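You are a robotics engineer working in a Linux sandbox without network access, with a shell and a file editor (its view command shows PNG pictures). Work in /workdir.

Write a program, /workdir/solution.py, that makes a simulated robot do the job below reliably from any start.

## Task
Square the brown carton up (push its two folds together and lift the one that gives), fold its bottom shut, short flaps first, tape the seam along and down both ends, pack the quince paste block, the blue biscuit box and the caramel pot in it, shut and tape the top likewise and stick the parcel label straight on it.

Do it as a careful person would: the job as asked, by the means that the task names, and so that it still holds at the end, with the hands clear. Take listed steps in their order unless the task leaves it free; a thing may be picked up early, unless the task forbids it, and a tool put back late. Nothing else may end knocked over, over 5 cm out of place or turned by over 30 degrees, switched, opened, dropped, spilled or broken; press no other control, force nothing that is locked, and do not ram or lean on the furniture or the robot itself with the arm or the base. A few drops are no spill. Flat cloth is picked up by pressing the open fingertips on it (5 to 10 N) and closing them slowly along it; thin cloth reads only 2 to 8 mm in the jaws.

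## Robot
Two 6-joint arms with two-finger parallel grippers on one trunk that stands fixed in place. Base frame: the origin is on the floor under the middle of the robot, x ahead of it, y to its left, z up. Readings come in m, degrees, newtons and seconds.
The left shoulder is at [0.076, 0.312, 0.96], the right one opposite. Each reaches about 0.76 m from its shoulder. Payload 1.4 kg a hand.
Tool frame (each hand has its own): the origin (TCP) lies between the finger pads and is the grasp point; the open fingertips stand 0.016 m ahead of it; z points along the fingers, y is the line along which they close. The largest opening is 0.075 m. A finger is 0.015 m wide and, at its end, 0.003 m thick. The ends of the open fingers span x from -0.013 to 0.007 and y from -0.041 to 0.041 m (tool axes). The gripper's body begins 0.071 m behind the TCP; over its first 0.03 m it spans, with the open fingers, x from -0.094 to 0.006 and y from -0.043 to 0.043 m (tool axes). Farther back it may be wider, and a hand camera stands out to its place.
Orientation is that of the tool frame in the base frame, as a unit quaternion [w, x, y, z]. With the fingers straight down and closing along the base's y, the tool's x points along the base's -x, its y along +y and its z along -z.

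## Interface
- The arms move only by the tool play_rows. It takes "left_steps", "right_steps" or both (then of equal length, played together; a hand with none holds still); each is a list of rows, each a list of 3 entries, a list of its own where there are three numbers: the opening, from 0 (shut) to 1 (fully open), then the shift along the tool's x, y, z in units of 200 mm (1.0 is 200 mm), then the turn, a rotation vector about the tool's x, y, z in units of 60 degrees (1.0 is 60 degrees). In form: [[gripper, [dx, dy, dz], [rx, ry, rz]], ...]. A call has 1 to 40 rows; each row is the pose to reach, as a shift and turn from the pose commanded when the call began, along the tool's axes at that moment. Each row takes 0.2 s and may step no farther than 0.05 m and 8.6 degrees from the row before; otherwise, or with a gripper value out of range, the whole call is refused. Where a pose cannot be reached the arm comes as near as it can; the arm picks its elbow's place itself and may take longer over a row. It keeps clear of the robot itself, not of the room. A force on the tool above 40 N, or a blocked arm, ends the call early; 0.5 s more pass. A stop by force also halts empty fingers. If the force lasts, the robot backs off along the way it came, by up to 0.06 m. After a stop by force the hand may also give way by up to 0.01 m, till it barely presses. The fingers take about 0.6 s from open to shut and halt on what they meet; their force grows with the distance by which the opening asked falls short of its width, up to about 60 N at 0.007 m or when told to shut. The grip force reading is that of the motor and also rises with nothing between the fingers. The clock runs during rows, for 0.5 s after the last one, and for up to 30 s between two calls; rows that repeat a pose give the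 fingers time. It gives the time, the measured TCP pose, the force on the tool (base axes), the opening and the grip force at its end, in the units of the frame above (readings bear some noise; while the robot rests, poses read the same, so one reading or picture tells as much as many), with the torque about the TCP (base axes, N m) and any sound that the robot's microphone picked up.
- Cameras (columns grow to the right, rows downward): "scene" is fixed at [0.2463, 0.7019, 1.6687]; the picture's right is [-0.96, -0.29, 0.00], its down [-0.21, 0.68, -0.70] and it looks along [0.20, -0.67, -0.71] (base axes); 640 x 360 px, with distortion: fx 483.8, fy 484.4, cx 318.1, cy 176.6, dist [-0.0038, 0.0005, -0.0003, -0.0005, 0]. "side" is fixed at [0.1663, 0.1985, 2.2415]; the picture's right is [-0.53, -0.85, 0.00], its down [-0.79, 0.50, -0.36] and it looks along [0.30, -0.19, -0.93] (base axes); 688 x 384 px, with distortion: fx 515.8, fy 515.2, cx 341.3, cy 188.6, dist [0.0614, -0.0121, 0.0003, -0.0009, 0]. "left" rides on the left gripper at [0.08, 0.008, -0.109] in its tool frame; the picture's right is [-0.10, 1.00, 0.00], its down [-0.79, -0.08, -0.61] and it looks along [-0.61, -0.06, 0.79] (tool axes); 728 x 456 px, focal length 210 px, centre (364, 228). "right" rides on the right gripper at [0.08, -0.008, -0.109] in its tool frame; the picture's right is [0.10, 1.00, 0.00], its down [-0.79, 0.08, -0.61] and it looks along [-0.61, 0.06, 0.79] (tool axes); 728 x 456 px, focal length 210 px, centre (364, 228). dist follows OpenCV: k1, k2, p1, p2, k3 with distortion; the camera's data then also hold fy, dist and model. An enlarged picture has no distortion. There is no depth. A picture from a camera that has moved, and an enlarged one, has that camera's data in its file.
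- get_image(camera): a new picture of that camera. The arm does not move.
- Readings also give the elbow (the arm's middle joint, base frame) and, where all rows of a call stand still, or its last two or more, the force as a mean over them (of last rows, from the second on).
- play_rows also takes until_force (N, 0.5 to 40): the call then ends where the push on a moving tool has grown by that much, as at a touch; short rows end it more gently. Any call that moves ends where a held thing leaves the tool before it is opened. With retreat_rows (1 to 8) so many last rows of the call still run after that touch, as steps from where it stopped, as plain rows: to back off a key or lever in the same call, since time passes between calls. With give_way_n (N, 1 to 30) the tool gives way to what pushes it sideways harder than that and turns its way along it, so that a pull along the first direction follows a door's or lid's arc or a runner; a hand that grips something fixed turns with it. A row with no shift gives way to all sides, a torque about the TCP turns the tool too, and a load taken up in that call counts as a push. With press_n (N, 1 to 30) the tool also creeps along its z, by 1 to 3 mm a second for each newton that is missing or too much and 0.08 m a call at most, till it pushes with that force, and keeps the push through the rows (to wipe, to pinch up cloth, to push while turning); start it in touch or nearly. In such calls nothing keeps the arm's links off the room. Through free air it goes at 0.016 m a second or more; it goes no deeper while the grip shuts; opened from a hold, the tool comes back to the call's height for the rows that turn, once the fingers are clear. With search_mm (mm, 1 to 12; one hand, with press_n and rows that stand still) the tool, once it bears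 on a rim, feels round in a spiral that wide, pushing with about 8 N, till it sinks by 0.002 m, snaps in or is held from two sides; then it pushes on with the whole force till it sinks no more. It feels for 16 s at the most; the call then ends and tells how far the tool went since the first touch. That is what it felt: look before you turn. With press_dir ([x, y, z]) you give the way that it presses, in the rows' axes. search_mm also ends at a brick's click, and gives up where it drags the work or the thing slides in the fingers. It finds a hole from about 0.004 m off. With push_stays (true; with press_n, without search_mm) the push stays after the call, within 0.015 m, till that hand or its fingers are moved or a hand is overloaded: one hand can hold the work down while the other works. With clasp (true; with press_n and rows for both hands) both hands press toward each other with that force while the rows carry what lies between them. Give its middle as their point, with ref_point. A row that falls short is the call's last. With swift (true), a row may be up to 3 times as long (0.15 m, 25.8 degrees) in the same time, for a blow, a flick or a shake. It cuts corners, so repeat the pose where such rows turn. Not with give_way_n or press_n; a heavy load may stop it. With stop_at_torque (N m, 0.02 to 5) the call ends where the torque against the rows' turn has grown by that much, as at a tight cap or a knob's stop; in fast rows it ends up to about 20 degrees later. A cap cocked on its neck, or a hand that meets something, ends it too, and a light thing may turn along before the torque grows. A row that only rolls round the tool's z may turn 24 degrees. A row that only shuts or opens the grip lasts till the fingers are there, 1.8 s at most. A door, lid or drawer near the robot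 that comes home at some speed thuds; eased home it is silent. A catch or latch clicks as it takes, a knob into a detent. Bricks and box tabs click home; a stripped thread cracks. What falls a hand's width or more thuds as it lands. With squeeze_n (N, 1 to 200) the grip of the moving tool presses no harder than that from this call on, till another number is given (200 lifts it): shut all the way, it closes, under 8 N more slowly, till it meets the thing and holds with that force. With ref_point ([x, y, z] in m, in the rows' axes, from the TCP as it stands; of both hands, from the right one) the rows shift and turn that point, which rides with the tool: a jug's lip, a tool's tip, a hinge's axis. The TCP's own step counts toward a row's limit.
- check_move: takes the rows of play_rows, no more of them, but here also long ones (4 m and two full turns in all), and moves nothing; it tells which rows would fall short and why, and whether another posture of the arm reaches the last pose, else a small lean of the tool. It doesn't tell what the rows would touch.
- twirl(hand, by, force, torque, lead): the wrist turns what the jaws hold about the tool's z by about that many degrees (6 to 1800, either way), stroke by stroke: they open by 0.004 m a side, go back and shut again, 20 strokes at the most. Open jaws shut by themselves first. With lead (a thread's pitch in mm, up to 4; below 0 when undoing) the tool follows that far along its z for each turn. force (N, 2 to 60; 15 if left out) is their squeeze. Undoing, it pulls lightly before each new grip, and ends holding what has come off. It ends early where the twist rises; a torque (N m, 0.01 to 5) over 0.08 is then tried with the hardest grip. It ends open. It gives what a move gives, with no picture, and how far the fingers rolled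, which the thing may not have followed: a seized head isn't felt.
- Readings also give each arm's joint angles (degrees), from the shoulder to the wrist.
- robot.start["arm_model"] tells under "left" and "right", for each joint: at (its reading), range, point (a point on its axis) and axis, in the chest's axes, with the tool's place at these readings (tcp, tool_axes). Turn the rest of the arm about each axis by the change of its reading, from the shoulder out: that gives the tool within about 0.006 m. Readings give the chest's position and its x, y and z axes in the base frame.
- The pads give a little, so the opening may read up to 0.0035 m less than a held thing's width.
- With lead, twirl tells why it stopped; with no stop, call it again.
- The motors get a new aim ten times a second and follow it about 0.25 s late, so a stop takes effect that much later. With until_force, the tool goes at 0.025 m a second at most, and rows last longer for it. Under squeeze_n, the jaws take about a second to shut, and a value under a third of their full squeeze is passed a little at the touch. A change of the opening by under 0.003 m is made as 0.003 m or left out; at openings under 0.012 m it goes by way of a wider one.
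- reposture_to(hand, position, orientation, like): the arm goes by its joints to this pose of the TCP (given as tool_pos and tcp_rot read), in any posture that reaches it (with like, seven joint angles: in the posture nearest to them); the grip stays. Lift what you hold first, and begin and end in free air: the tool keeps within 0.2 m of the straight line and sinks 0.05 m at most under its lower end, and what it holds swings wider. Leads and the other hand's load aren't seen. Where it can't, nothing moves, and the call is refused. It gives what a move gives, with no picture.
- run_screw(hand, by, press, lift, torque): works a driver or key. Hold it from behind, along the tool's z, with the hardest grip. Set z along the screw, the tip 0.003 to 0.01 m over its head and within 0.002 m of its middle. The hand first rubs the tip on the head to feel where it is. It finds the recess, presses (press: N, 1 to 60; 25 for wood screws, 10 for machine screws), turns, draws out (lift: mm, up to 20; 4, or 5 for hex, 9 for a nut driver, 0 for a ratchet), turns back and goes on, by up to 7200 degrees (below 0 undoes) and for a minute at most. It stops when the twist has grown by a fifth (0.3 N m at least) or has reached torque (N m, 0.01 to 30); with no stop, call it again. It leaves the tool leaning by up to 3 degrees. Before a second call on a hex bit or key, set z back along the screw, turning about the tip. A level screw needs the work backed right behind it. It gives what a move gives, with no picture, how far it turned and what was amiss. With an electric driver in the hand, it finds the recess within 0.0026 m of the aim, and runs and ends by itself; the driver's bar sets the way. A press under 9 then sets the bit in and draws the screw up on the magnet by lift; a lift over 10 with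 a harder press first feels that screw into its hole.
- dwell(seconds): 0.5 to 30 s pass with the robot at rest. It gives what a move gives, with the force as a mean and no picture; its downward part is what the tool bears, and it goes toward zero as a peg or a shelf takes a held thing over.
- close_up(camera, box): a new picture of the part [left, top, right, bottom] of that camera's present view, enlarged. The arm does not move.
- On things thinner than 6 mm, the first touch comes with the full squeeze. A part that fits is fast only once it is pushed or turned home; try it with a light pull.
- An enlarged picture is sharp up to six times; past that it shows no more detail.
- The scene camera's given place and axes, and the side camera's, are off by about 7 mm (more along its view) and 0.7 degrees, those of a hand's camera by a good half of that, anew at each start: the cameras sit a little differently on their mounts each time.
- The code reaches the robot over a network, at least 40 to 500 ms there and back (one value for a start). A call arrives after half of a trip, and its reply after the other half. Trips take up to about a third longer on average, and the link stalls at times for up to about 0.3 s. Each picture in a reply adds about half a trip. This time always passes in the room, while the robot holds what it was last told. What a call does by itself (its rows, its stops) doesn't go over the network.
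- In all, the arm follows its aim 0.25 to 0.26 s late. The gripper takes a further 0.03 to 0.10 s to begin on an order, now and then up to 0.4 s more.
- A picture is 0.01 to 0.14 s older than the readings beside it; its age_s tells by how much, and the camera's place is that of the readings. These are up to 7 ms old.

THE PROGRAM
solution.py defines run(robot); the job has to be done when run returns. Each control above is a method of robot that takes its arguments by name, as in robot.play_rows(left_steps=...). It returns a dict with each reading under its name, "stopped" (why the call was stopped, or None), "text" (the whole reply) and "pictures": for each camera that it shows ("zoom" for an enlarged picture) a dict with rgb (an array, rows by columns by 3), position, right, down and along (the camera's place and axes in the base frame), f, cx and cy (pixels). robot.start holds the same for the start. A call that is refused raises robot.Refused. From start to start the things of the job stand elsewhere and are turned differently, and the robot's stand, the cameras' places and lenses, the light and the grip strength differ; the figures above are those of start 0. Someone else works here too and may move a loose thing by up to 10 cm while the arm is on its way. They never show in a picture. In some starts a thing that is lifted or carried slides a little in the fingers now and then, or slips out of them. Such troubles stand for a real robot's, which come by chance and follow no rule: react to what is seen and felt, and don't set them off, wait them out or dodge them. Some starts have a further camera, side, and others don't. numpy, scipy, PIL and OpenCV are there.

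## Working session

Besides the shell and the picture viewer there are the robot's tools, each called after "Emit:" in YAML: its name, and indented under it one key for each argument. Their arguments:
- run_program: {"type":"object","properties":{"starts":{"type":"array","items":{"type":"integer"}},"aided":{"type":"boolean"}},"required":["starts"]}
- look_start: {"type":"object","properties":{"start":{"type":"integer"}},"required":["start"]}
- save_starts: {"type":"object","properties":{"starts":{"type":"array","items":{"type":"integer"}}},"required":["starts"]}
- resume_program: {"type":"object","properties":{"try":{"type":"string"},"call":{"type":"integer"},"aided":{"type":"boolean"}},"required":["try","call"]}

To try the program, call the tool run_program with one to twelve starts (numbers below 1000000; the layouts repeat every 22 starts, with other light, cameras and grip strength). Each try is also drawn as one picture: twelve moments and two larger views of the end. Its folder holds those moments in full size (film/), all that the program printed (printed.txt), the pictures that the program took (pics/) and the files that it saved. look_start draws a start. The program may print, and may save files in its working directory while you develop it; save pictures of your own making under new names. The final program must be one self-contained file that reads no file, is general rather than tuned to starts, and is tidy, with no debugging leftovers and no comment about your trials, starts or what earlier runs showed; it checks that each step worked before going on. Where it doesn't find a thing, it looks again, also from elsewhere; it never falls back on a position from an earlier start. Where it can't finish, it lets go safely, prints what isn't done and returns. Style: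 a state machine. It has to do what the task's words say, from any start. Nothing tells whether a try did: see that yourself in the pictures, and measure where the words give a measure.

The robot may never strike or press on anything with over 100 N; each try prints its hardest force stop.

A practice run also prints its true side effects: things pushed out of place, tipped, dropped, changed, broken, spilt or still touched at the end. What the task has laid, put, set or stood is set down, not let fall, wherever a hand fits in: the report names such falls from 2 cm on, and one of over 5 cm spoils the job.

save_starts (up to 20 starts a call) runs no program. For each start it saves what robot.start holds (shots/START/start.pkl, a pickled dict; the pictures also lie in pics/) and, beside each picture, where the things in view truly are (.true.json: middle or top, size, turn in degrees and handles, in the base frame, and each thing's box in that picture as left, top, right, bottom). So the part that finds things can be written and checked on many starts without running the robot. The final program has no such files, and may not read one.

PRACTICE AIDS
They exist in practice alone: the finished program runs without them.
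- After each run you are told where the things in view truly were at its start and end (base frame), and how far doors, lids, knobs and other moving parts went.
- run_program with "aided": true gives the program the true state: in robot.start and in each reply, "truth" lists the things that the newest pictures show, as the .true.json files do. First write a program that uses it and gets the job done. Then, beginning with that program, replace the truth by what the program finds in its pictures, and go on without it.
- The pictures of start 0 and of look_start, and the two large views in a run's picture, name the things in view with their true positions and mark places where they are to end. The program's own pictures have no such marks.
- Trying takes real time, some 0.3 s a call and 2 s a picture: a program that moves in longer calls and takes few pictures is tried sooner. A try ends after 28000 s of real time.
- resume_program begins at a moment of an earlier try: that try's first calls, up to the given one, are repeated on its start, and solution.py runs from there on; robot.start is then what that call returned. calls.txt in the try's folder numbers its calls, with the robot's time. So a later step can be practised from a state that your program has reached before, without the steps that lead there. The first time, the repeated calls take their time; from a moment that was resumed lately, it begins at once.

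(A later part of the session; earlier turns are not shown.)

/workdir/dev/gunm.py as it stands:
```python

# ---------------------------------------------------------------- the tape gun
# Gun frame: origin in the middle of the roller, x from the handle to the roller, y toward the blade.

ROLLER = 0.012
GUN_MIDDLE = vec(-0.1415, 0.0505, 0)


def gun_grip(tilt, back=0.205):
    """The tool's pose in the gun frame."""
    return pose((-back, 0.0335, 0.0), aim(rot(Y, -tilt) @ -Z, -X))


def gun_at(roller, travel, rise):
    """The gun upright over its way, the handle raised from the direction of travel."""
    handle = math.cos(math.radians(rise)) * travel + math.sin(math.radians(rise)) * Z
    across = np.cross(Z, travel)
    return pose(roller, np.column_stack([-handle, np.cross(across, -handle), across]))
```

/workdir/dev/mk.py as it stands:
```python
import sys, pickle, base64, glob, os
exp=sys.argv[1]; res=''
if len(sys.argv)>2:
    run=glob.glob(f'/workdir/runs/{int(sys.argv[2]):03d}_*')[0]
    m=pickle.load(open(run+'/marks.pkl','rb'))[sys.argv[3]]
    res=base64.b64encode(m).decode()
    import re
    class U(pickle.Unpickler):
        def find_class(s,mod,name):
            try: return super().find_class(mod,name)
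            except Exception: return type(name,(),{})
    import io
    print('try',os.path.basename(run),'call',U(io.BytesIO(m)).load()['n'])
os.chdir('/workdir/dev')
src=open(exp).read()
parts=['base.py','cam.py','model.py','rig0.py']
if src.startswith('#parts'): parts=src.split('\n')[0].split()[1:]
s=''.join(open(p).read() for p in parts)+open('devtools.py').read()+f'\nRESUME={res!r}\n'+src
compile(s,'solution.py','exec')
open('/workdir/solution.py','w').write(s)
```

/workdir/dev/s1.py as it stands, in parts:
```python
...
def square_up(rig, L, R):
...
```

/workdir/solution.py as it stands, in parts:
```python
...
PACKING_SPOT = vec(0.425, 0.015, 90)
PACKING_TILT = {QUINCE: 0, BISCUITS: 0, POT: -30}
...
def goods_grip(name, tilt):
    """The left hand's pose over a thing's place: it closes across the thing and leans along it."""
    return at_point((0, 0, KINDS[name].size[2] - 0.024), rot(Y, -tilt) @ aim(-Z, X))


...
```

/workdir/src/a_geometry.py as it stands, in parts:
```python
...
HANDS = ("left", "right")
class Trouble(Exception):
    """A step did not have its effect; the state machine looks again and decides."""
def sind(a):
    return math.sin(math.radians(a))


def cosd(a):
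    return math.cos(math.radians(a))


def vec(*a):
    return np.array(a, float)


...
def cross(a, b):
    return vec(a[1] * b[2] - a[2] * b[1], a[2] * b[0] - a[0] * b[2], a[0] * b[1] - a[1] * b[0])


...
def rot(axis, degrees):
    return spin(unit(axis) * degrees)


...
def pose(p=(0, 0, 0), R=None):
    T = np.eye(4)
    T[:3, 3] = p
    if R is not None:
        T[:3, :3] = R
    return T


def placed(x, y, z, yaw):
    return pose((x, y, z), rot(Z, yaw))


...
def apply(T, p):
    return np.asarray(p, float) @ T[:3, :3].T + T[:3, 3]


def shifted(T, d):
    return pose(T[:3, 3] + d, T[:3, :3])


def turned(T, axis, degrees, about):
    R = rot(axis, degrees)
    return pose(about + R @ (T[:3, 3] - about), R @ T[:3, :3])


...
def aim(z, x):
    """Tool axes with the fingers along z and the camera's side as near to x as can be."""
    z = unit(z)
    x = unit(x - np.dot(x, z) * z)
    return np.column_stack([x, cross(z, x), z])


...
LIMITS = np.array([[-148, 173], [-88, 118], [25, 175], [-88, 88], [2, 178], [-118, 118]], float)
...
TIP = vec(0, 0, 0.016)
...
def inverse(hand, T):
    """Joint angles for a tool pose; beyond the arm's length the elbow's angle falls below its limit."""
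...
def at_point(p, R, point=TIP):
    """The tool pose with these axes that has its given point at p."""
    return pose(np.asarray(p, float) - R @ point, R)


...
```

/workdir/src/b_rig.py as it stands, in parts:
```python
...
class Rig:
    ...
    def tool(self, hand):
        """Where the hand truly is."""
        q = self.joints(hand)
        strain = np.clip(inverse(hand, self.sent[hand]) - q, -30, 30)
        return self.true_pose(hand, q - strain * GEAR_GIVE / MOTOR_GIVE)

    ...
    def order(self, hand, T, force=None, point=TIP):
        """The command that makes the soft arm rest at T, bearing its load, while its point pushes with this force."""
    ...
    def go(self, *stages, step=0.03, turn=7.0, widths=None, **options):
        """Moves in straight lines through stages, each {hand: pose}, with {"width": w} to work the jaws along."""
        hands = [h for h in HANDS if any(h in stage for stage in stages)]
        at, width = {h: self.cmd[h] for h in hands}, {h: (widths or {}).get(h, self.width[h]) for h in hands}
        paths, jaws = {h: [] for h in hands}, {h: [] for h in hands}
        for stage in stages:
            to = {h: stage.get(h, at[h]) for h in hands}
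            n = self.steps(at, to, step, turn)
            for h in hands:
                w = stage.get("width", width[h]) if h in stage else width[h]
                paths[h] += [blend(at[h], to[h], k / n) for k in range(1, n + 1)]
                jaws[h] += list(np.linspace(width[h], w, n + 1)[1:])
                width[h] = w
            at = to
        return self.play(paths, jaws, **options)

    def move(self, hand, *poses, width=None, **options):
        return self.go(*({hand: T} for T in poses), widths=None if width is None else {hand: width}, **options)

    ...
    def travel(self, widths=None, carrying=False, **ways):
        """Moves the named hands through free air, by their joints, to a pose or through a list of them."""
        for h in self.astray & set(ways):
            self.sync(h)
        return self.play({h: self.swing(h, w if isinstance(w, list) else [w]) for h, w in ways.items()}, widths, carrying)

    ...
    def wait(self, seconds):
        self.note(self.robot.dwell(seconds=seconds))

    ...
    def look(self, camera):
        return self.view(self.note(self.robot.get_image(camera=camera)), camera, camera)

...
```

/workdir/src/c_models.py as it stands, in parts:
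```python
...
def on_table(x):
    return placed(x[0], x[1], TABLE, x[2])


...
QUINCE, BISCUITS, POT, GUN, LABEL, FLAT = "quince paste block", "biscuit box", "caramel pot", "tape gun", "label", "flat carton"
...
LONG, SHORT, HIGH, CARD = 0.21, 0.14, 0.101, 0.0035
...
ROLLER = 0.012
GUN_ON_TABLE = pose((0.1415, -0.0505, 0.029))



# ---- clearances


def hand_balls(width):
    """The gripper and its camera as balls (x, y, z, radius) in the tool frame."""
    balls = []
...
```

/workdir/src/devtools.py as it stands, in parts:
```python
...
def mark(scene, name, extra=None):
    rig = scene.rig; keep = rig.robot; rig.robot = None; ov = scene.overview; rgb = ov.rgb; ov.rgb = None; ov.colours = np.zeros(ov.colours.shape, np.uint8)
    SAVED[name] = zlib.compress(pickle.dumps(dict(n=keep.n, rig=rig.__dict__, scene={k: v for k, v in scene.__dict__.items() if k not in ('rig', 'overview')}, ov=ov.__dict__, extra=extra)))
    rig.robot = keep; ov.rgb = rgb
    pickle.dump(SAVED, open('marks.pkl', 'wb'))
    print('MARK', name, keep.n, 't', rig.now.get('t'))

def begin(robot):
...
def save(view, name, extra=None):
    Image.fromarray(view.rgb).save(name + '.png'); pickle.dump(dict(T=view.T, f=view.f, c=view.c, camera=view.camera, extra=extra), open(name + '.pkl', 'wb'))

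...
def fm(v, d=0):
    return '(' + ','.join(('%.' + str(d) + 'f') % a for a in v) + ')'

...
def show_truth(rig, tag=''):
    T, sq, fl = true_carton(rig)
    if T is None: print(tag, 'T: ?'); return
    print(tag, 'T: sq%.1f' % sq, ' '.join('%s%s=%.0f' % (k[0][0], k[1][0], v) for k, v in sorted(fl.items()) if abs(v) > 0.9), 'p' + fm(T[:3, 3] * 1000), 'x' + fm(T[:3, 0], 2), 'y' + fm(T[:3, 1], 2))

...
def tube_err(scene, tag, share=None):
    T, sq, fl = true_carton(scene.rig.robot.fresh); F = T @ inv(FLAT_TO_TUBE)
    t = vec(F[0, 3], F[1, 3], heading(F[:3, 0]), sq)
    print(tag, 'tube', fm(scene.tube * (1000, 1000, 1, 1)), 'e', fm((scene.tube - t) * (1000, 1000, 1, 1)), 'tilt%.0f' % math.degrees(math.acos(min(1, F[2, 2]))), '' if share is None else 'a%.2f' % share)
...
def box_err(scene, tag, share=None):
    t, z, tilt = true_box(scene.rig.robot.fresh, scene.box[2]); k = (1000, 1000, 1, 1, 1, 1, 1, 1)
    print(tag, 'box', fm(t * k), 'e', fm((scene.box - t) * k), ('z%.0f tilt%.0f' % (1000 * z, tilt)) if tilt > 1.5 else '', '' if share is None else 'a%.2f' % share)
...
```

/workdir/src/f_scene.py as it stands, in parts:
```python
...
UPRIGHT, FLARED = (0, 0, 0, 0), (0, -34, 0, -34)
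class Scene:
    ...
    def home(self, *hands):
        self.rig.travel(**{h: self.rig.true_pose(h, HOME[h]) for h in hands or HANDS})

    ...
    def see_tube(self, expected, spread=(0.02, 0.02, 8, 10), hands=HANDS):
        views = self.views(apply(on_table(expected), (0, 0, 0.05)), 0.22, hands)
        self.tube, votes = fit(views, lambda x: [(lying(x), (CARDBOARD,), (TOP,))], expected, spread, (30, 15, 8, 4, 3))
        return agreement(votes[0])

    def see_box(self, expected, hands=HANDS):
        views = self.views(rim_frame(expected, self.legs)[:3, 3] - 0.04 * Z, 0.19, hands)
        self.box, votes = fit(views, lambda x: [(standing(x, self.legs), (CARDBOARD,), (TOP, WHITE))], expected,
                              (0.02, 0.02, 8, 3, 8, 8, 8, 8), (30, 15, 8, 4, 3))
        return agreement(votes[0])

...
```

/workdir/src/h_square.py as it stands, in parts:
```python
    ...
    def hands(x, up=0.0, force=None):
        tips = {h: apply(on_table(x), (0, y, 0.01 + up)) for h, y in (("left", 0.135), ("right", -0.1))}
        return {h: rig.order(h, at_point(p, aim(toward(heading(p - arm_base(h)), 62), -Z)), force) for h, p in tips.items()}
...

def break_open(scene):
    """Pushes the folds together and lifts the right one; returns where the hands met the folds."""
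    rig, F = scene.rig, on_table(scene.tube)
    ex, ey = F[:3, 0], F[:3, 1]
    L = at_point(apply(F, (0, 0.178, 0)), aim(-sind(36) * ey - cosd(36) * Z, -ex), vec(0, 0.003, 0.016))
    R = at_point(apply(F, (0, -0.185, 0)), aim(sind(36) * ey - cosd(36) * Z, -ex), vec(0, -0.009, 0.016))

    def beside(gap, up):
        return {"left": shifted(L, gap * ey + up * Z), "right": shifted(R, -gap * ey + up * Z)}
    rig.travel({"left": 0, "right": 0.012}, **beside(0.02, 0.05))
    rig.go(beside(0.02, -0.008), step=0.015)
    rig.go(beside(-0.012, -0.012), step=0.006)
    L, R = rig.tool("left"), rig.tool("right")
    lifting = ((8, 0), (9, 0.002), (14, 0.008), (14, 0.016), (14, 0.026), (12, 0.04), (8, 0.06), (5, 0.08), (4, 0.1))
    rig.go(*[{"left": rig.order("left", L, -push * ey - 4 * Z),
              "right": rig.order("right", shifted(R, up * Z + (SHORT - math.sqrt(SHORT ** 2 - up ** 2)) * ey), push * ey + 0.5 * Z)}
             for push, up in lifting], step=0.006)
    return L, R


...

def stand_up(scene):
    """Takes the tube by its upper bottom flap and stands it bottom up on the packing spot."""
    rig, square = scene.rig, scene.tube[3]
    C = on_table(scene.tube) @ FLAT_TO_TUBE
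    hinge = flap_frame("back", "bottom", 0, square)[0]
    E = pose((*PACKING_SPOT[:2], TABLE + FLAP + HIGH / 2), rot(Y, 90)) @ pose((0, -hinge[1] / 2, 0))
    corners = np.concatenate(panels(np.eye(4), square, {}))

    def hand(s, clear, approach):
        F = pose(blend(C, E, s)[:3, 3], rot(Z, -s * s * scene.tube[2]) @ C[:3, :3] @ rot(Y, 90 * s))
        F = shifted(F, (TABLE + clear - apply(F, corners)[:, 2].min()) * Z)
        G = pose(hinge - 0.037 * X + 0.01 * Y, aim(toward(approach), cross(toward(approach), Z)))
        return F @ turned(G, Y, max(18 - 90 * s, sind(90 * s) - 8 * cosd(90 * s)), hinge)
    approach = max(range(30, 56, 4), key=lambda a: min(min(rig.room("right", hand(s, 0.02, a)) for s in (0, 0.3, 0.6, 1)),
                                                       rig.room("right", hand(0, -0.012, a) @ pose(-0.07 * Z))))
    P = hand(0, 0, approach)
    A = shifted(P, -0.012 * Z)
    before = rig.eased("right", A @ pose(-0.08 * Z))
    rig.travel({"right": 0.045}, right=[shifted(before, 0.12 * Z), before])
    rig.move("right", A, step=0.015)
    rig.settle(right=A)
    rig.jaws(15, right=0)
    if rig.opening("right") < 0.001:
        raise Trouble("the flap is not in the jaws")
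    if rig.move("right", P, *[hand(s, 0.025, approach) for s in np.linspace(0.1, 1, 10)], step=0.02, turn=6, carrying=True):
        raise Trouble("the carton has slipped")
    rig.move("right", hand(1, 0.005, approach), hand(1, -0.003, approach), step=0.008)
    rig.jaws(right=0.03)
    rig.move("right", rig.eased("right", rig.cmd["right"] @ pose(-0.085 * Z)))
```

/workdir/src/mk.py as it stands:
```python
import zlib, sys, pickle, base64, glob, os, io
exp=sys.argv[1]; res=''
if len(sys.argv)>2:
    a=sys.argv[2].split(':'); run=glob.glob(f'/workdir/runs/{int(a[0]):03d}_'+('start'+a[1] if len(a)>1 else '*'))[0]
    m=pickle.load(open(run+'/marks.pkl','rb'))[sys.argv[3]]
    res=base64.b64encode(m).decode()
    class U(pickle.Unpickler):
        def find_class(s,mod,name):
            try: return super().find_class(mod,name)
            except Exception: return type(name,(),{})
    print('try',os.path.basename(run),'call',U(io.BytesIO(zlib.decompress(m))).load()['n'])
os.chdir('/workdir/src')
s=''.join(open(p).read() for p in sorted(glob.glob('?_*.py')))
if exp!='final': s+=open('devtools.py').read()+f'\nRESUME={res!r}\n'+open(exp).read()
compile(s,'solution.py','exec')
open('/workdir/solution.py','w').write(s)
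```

```bash
cd /workdir/runs; ls 055_start9/film; python3 - <<'E'
from PIL import Image
im=Image.open('/workdir/runs/055_start9/film.png'); print(im.size)
w,h=im.size
im.crop((0,int(h*0.58),w,h)).resize((1300,int(1300*h*0.42/w))).save('/tmp/m.png')
E
```

```text
00_0s.png
01_14s.png
02_29s.png
03_45s.png
04_62s.png
05_74s.png
06_91s.png
07_102s.png
08_119s.png
09_142s.png
10_160s.png
11_172s.png
(1280, 1000)
```

View /tmp/m.png

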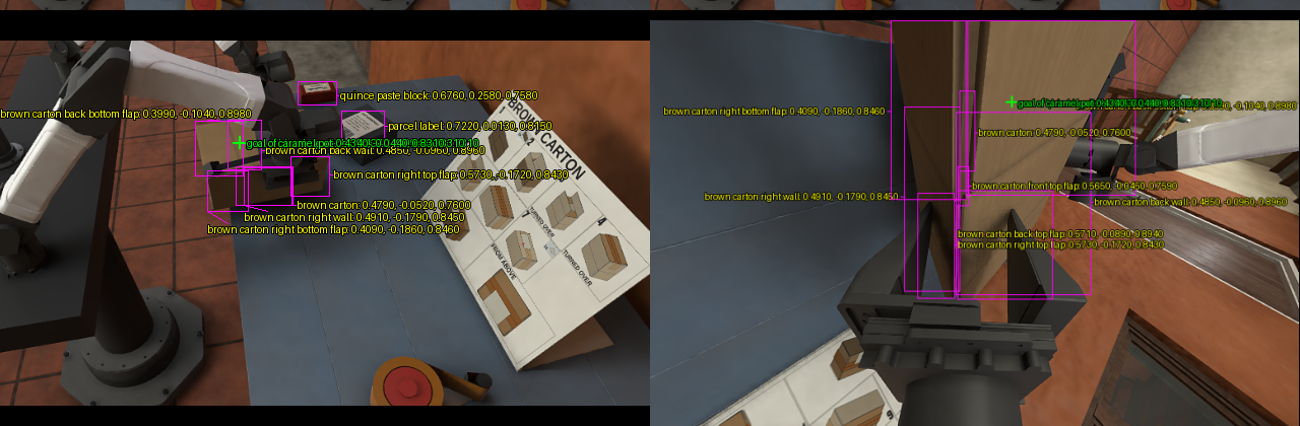

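```bash
cd /workdir/src; python3 - <<'E'
s=open('h_square.py').read()
old=s[s.index("def break_open(scene):"):s.index("def stand_up(scene):")]
new='''def square_up(scene):
    """Pushes the folds together, lifts the right one, and leans the tube so far past square that it springs back to square."""
    rig, F = scene.rig, on_table(scene.tube)
    ex, ey, rest = F[:3, 0], F[:3, 1], scene.tube[3]
    left_fold, hinge = apply(F, (0, 0.175, 0)), apply(F, (0, -0.035, CARD))

    def leaning(degrees):
        return aim(sind(degrees) * ey - cosd(degrees) * Z, -ex)

    def corner(a):
        return hinge + SHORT * (sind(a) * Z - cosd(a) * ey)

    def notch(a, width, behind):
        """The upper fingertip lies on the top wall and the lower one behind the corner."""
        return at_point(corner(a) + behind * ey + CARD * Z, leaning(np.interp(a, (95, 135), (36, 8))), vec(0, width / 2, 0.016))

    def pushing(a, width, ahead, down):
        return {"left": rig.order("left", L, -ahead * ey - 4 * Z), "right": rig.order("right", notch(a, width, min(0.037, 1.24 * width)), ahead * ey - down * Z)}

    def reached(width):
        """The corner's angle, from the length of the diagonal between the hands."""
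        span = apply(rig.tool("right"), (0, width / 2, 0.016)) - min(0.037, 1.24 * width) * ey - CARD * Z - apply(rig.tool("left"), TIP) + slack
        return math.degrees(math.acos(np.clip(((span @ ey) ** 2 + span[2] ** 2 - LONG ** 2 - SHORT ** 2) / (2 * LONG * SHORT), -1, 1)))

    L = at_point(left_fold + 0.003 * ey, leaning(-36), vec(0, 0.003, 0.016))
    R = at_point(corner(rest) - 0.01 * ey - 0.008 * Z, leaning(36), vec(0, -0.009, 0.016))

    def beside(gap, up):
        return {"left": shifted(L, gap * ey + up * Z), "right": shifted(R, -gap * ey + up * Z)}
    rig.travel({"left": 0, "right": 0.012}, **beside(0.02, 0.05))
    rig.go(beside(0.02, -0.008), step=0.015)
    rig.go(beside(-0.012, -0.012), step=0.006)
    L, R = rig.tool("left"), rig.tool("right")
    hinge = hinge + ey * ((apply(R, (0, -0.006, 0.007)) - corner(rest)) @ ey)
    slack = apply(L, TIP) - hinge - LONG * ey
    print('   touch', fm(1000*slack), fm(1000*(apply(R, (0, -0.006, 0.007)) - corner(rest))))
    lifting = ((8, 0), (9, 0.002), (14, 0.008), (14, 0.016), (14, 0.026), (12, 0.04), (9, 0.06), (7, 0.08))
    rig.go(*[{"left": rig.order("left", L, -push * ey - 4 * Z),
              "right": rig.order("right", shifted(R, up * Z + (SHORT - math.sqrt(SHORT ** 2 - up ** 2)) * ey), push * ey + 0.5 * Z)}
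             for push, up in lifting], pushing(48, 0.012, 6, 1.5), step=0.006)
    print('   lifted %.0f'%reached(0.012)); rig.look('scene'); show_truth(rig)
    if reached(0.012) < 25:
        raise Trouble("the folds don't give")
    rig.go(*[{**pushing(a, width, ahead, down), "width": {"right": width}} for a, width, ahead, down in
             ((54, 0.028, 6.5, 3), (70, 0.035, 6, 3.5), (85, 0.041, 5.5, 5))], step=0.008)
    print('   85: %.0f'%reached(0.041)); rig.look('scene'); show_truth(rig)
    L = turned(L, ex, -9, apply(L, TIP))
    for ahead in (5.5, 7, 8.5, 10):
        rig.go(pushing(101, 0.05, ahead, 1.2 * ahead), step=0.008, widths={"right": 0.05})
        print('   101: %.0f'%reached(0.05)); rig.look('scene'); show_truth(rig)
        if reached(0.05) > 96:
            break
    else:
        raise Trouble("the tube doesn't go past square")
    hinge = hinge + ey * ((apply(rig.tool("left"), TIP) - apply(L, TIP)) @ ey)
    rig.go(pushing(101, 0.05, 3, 15), step=0.01)
    L = rig.tool("left")
    rig.move("left", shifted(L, 0.02 * ey + 0.015 * Z), shifted(L, 0.06 * ey + 0.06 * Z), shifted(L, 0.08 * ey + 0.16 * Z))

    def pressing(a, down, ahead=0.0):
        return rig.order("right", notch(a, 0.075, 0.037), ahead * ey - down * Z)
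    rig.move("right", *[pressing(a, np.interp(a, (95, 110, 140), (15, 11, 6)), np.interp(a, (95, 110), (3, 0))) for a in np.linspace(105, 138, 6)],
             step=0.01, width=0.075)
    rig.wait(20)
    rig.move("right", *[pressing(a, 3) for a in np.linspace(130, 92, 6)], shifted(pressing(92, 0), 0.06 * Z), step=0.01)


'''
s=s.replace(old,new)
open('h_square.py','w').write(s)
s=open('b_rig.py').read()
s=s.replace('''with {"width": w} to work the jaws along''','''with "width": {hand: w} to work the jaws along''').replace('''w = stage.get("width", width[h]) if h in stage else width[h]''','''w = stage.get("width", {}).get(h, width[h])''')
open('b_rig.py','w').write(s)
E
cat > x3.py <<'E'
def run(robot):
    scene,rig,_=begin(robot)
    try:
        square_up(scene); scene.home(); tube_err(scene,'square',scene.see_tube(vec(*scene.tube[:3],90))); mark(scene,'square')
        if scene.tube[3]<80: return
        stand_up(scene); scene.home(); box_err(scene,'stands',scene.see_box(vec(*PACKING_SPOT,90,*UPRIGHT))); mark(scene,'stands')
    except Trouble as e: print('TROUBLE',e)
E
python3 mk.py x3.py 54:9 dragged
```

```text
try 054_start9 call 95
```

Emit:
resume_program:
  try: "054_start9"
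  call: 95
  aided: true

```text
start 9: the program ran to its end; ended at 217 s after 29 calls; force stops 0; side effects: none; picture: runs/056_start9/film.png
truly, at the start (base frame, m): brown carton middle [0.526, -0.291, 0.742], turned -65.0 degrees; quince paste block middle [0.567, -0.072, 0.758], turned 159.0 degrees; brown carton inside top [0.485, -0.31, 0.813], turned -65.0 degrees; blue biscuit box middle [0.532, 0.201, 0.761], turned -177.0 degrees; caramel pot middle [0.506, 0.053, 0.764], turned 170.0 degrees; parcel label middle [0.722, 0.013, 0.815], turned -65.0 degrees; brown carton left bottom flap middle [0.436, -0.294, 0.748], turned to 0.0 degrees (shut 90.0, open 0.0); brown carton front bottom flap middle [0.448, -0.328, 0.742], turned to 0.0 degrees (shut 90.0, open 0.0); brown carton left wall middle [0.511, -0.259, 0.748], turned to 2.0 degrees (shut 90.0, open 0.0); brown carton back bottom flap middle [0.507, -0.454, 0.751], turned to 0.0 degrees (shut 90.0, open 0.0); brown carton left top flap middle [0.585, -0.224, 0.748], turned to 0.0 degrees (shut 90.0, open 0.0); brown carton right bottom flap middle [0.526, -0.484, 0.744], turned to -0.0 degrees (shut 90.0, open 0.0); brown carton front top flap middle [0.604, -0.254, 0.742], turned to 0.0 degrees (shut 90.0, open 0.0); brown carton back wall middle [0.585, -0.418, 0.751], turned to 178.0 degrees (shut 90.0, open 0.0)
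truly, at the end (base frame, m): brown carton middle [0.357, 0.011, 0.856], turned -90.0 degrees; quince paste block middle [0.676, 0.258, 0.758], turned -180.0 degrees; brown carton inside top [0.427, 0.01, 0.903], turned -90.0 degrees; blue biscuit box middle [0.532, 0.201, 0.761], turned -177.0 degrees; caramel pot middle [0.441, 0.258, 0.764], turned -54.0 degrees; parcel label middle [0.722, 0.013, 0.815], turned -65.0 degrees; brown carton left bottom flap middle [0.426, 0.117, 0.941], turned to 0.0 degrees (shut 90.0, open 0.0); brown carton left wall middle [0.429, 0.117, 0.859], turned to 89.7 degrees (shut 90.0, open 0.0); brown carton front bottom flap middle [0.354, 0.011, 0.942], turned to 0.3 degrees (shut 90.0, open 0.0); brown carton right bottom flap middle [0.425, -0.097, 0.941], turned to -0.0 degrees (shut 90.0, open 0.0); brown carton back bottom flap middle [0.498, 0.01, 0.948], turned to -1.1 degrees (shut 90.0, open 0.0); brown carton left top flap middle [0.432, 0.117, 0.776], turned to -0.0 degrees (shut 90.0, open 0.0); brown carton right wall middle [0.428, -0.097, 0.859], turned to 89.7 degrees (shut 90.0, open 0.0); brown carton back wall middle [0.5, 0.01, 0.861], turned to 90.3 degrees (shut 90.0, open 0.0); brown carton front top flap middle [0.361, 0.011, 0.77], turned to 1.4 degrees (shut 90.0, open 0.0); brown carton right top flap middle [0.431, -0.097, 0.776], turned to 0.1 degrees (shut 90.0, open 0.0)
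truly, parts that move: brown carton left bottom flap turns from 90 (shut) to 0 (open) degrees: 0 at the start, 0 to 0 on the way, 0 at the end; brown carton front bottom flap turns from 90 (shut) to 0 (open) degrees: 0 at the start, 0 to 0.3 on the way, 0.3 at the end; brown carton left wall turns from 90 (shut) to 0 (open) degrees: 2 at the start, 2 to 135 on the way, 89.7 at the end; brown carton back bottom flap turns from 90 (shut) to 0 (open) degrees: 0 at the start, -11.7 to 0 on the way, -1.1 at the end; brown carton left top flap turns from 90 (shut) to 0 (open) degrees: 0 at the start, 0 to 0 on the way, -0 at the end; brown carton right bottom flap turns from 90 (shut) to 0 (open) degrees: -0 at the start, -0 to -0 on the way, -0 at the end; brown carton front top flap turns from 90 (shut) to 0 (open) degrees: 0 at the start, 0 to 1.4 on the way, 1.4 at the end; brown carton back wall turns from 90 (shut) to 0 (open) degrees: 178 at the start, 45 to 178 on the way, 90.3 at the end
   touch (7,27,2) (6,0,4)
   lifted 52
 T: sq46.0  p(469,-56,814) x(1.00,0.01,0.00) y(-0.01,1.00,-0.00)
   85: 93
 T: sq100.0  p(473,-59,815) x(1.00,-0.03,0.00) y(0.03,1.00,0.01)
   101: 107
 T: sq114.7  p(475,-62,816) x(1.00,-0.01,0.00) y(0.01,1.00,0.02)
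square tube (473,-104,1,93) e (-7,-1,-0,1) tilt0 a0.89
MARK square 113 t 192.6
stands box (427,10,90,90,-1,0,0,-0) e (-2,0,-1,-0,5,-0,-3,2) z909 tilt2 a0.75
MARK stands 124 t 216.1
```

```bash
cd /workdir/src; cat >> c_models.py <<'E'
E
python3 - <<'E'
s=open('c_models.py').read()
s=s.replace('''GUN_ON_TABLE = pose((0.1415, -0.0505, 0.029))
''','''GUN_ON_TABLE = pose((0.1415, -0.0505, 0.029))
GUN_GRIP = pose((-0.2, 0.0335, 0), aim(rot(Y, -28) @ -Z, -X))


def gun_at(x, z, rise):
    """The gun upright over the seam, in the rim frame; its handle rises from the way to the near end."""
    handle = sind(rise) * Z - cosd(rise) * X
    return pose((x, 0, z), np.column_stack([-handle, cross(Y, handle), -Y]))
''')
open('c_models.py','w').write(s)
s=open('h_square.py').read()
old=s[s.index("    rig.go(beside(0.02, -0.008), step=0.015)\n"):s.index("    lifting = (")]
s=s.replace(old,'''    rig.go(beside(0.02, -0.008), beside(-0.005, -0.012), step=0.008)
    L, R = (shifted(T, (rig.tool(h) - T)[2, 3] * Z) for h, T in zip(HANDS, (L, R)))
''')
s=s.replace(" - apply(rig.tool(\"left\"), TIP) + slack"," - held_fold()")
s=s.replace('''    def reached(width):''','''    def held_fold():
        return apply(rig.tool("left"), (0, 0.003, 0.016)) - 0.003 * ey

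    def reached(width):''')
s=s.replace('''    if reached(0.012) < 25:
        raise Trouble("the folds don't give")
''','''    if reached(0.012) < 25:
        raise Trouble("the folds don't give")
    hinge = hinge + ey * ((held_fold() - hinge) @ ey - LONG)
''')
s=s.replace('''    hinge = hinge + ey * ((apply(rig.tool("left"), TIP) - apply(L, TIP)) @ ey)
''','''    hinge = hinge + ey * ((held_fold() - hinge) @ ey - LONG)
''')
s=s.replace("((54, 0.028, 6.5, 3), (70, 0.035, 6, 3.5), (85, 0.041, 5.5, 5))","((54, 0.028, 6, 3), (70, 0.035, 5, 3.5), (82, 0.041, 4.5, 5))").replace("for ahead in (5.5, 7, 8.5, 10):","for ahead in (5, 6.5, 8, 10):")
open('h_square.py','w').write(s)
E
cat > /tmp/t.py <<'E'
exec(open('/workdir/src/off.py').read())
exec(open('/workdir/dev/gunm.py').read().replace('def gun_at','def gun_at0'))
print(np.abs(gun_at0((.1,0,.02),-X,60)-gun_at(.1,.02,60)).max(), np.abs(gun_grip(28,.2)-GUN_GRIP).max())
def room(h,T):
    q=inverse(h,T); r=np.minimum(q-LIMITS[:,0],LIMITS[:,1]-q); return r.min(), r.argmin()+1
K=[(.14,-.042,80),(.122,.022,78),(.045,.014,76),(-.04,.014,57),(-.095,.014,45),(-.127,.016,45),(-.1205,-.052,45),(-.1205,-.052,54)]
for z in (.912,.843):
  for x in (.40,.44,.48,.52):
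    out=[]
    for y in (-.06,-.13,-.20):
        b=max((min(room('right',placed(x,y,z,hd)@gun_at(*k)@GUN_GRIP)[0] for k in K),hd) for hd in range(-40,30,2))
        W=placed(x,y,z,b[1]); w=min((room('right',W@gun_at(*k)@GUN_GRIP),i) for i,k in enumerate(K))
        out.append('y%.2f hd%d room%.0f(q%d,k%d)'%(y,b[1],b[0],w[0][1],w[1]))
    print(z,x,' | '.join(out))
for x in (.425,.45,.47):
  print(x,[[round(room('left',placed(x,y,.843,hd)@pose((u,0,-.095))@goods_grip(n,PACKING_TILT[n]))[0]) for n,u in ((POT,-.065),(BISCUITS,.035))] for y,hd in ((.015,90),(.015,105),(.04,90),(.06,90))])
E
python3 /tmp/t.py
```

```text
0.0 0.0
0.912 0.4 y-0.06 hd6 room5(q3,k1) | y-0.13 hd-2 room10(q4,k1) | y-0.20 hd-12 room8(q2,k6)
0.912 0.44 y-0.06 hd-2 room-4(q6,k7) | y-0.13 hd-6 room4(q6,k5) | y-0.20 hd-14 room9(q4,k1)
0.912 0.48 y-0.06 hd-10 room-12(q6,k7) | y-0.13 hd-12 room-4(q6,k7) | y-0.20 hd-18 room1(q6,k5)
0.912 0.52 y-0.06 hd-16 room-16(q3,k1) | y-0.13 hd-20 room-12(q6,k7) | y-0.20 hd-26 room-10(q6,k7)
0.843 0.4 y-0.06 hd12 room1(q3,k6) | y-0.13 hd6 room8(q4,k1) | y-0.20 hd-8 room4(q4,k5)
0.843 0.44 y-0.06 hd4 room-1(q3,k6) | y-0.13 hd2 room3(q3,k6) | y-0.20 hd-6 room7(q4,k1)
0.843 0.48 y-0.06 hd-4 room-4(q6,k7) | y-0.13 hd-6 room-1(q3,k6) | y-0.20 hd-12 room-1(q3,k6)
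0.843 0.52 y-0.06 hd-12 room-11(q6,k7) | y-0.13 hd-14 room-5(q6,k7) | y-0.20 hd-20 room-1(q6,k7)
0.425 [[56, 33], [58, 33], [60, 36], [60, 39]]
0.45 [[47, 29], [49, 28], [53, 32], [56, 35]]
0.47 [[39, 24], [42, 23], [46, 28], [50, 31]]
```

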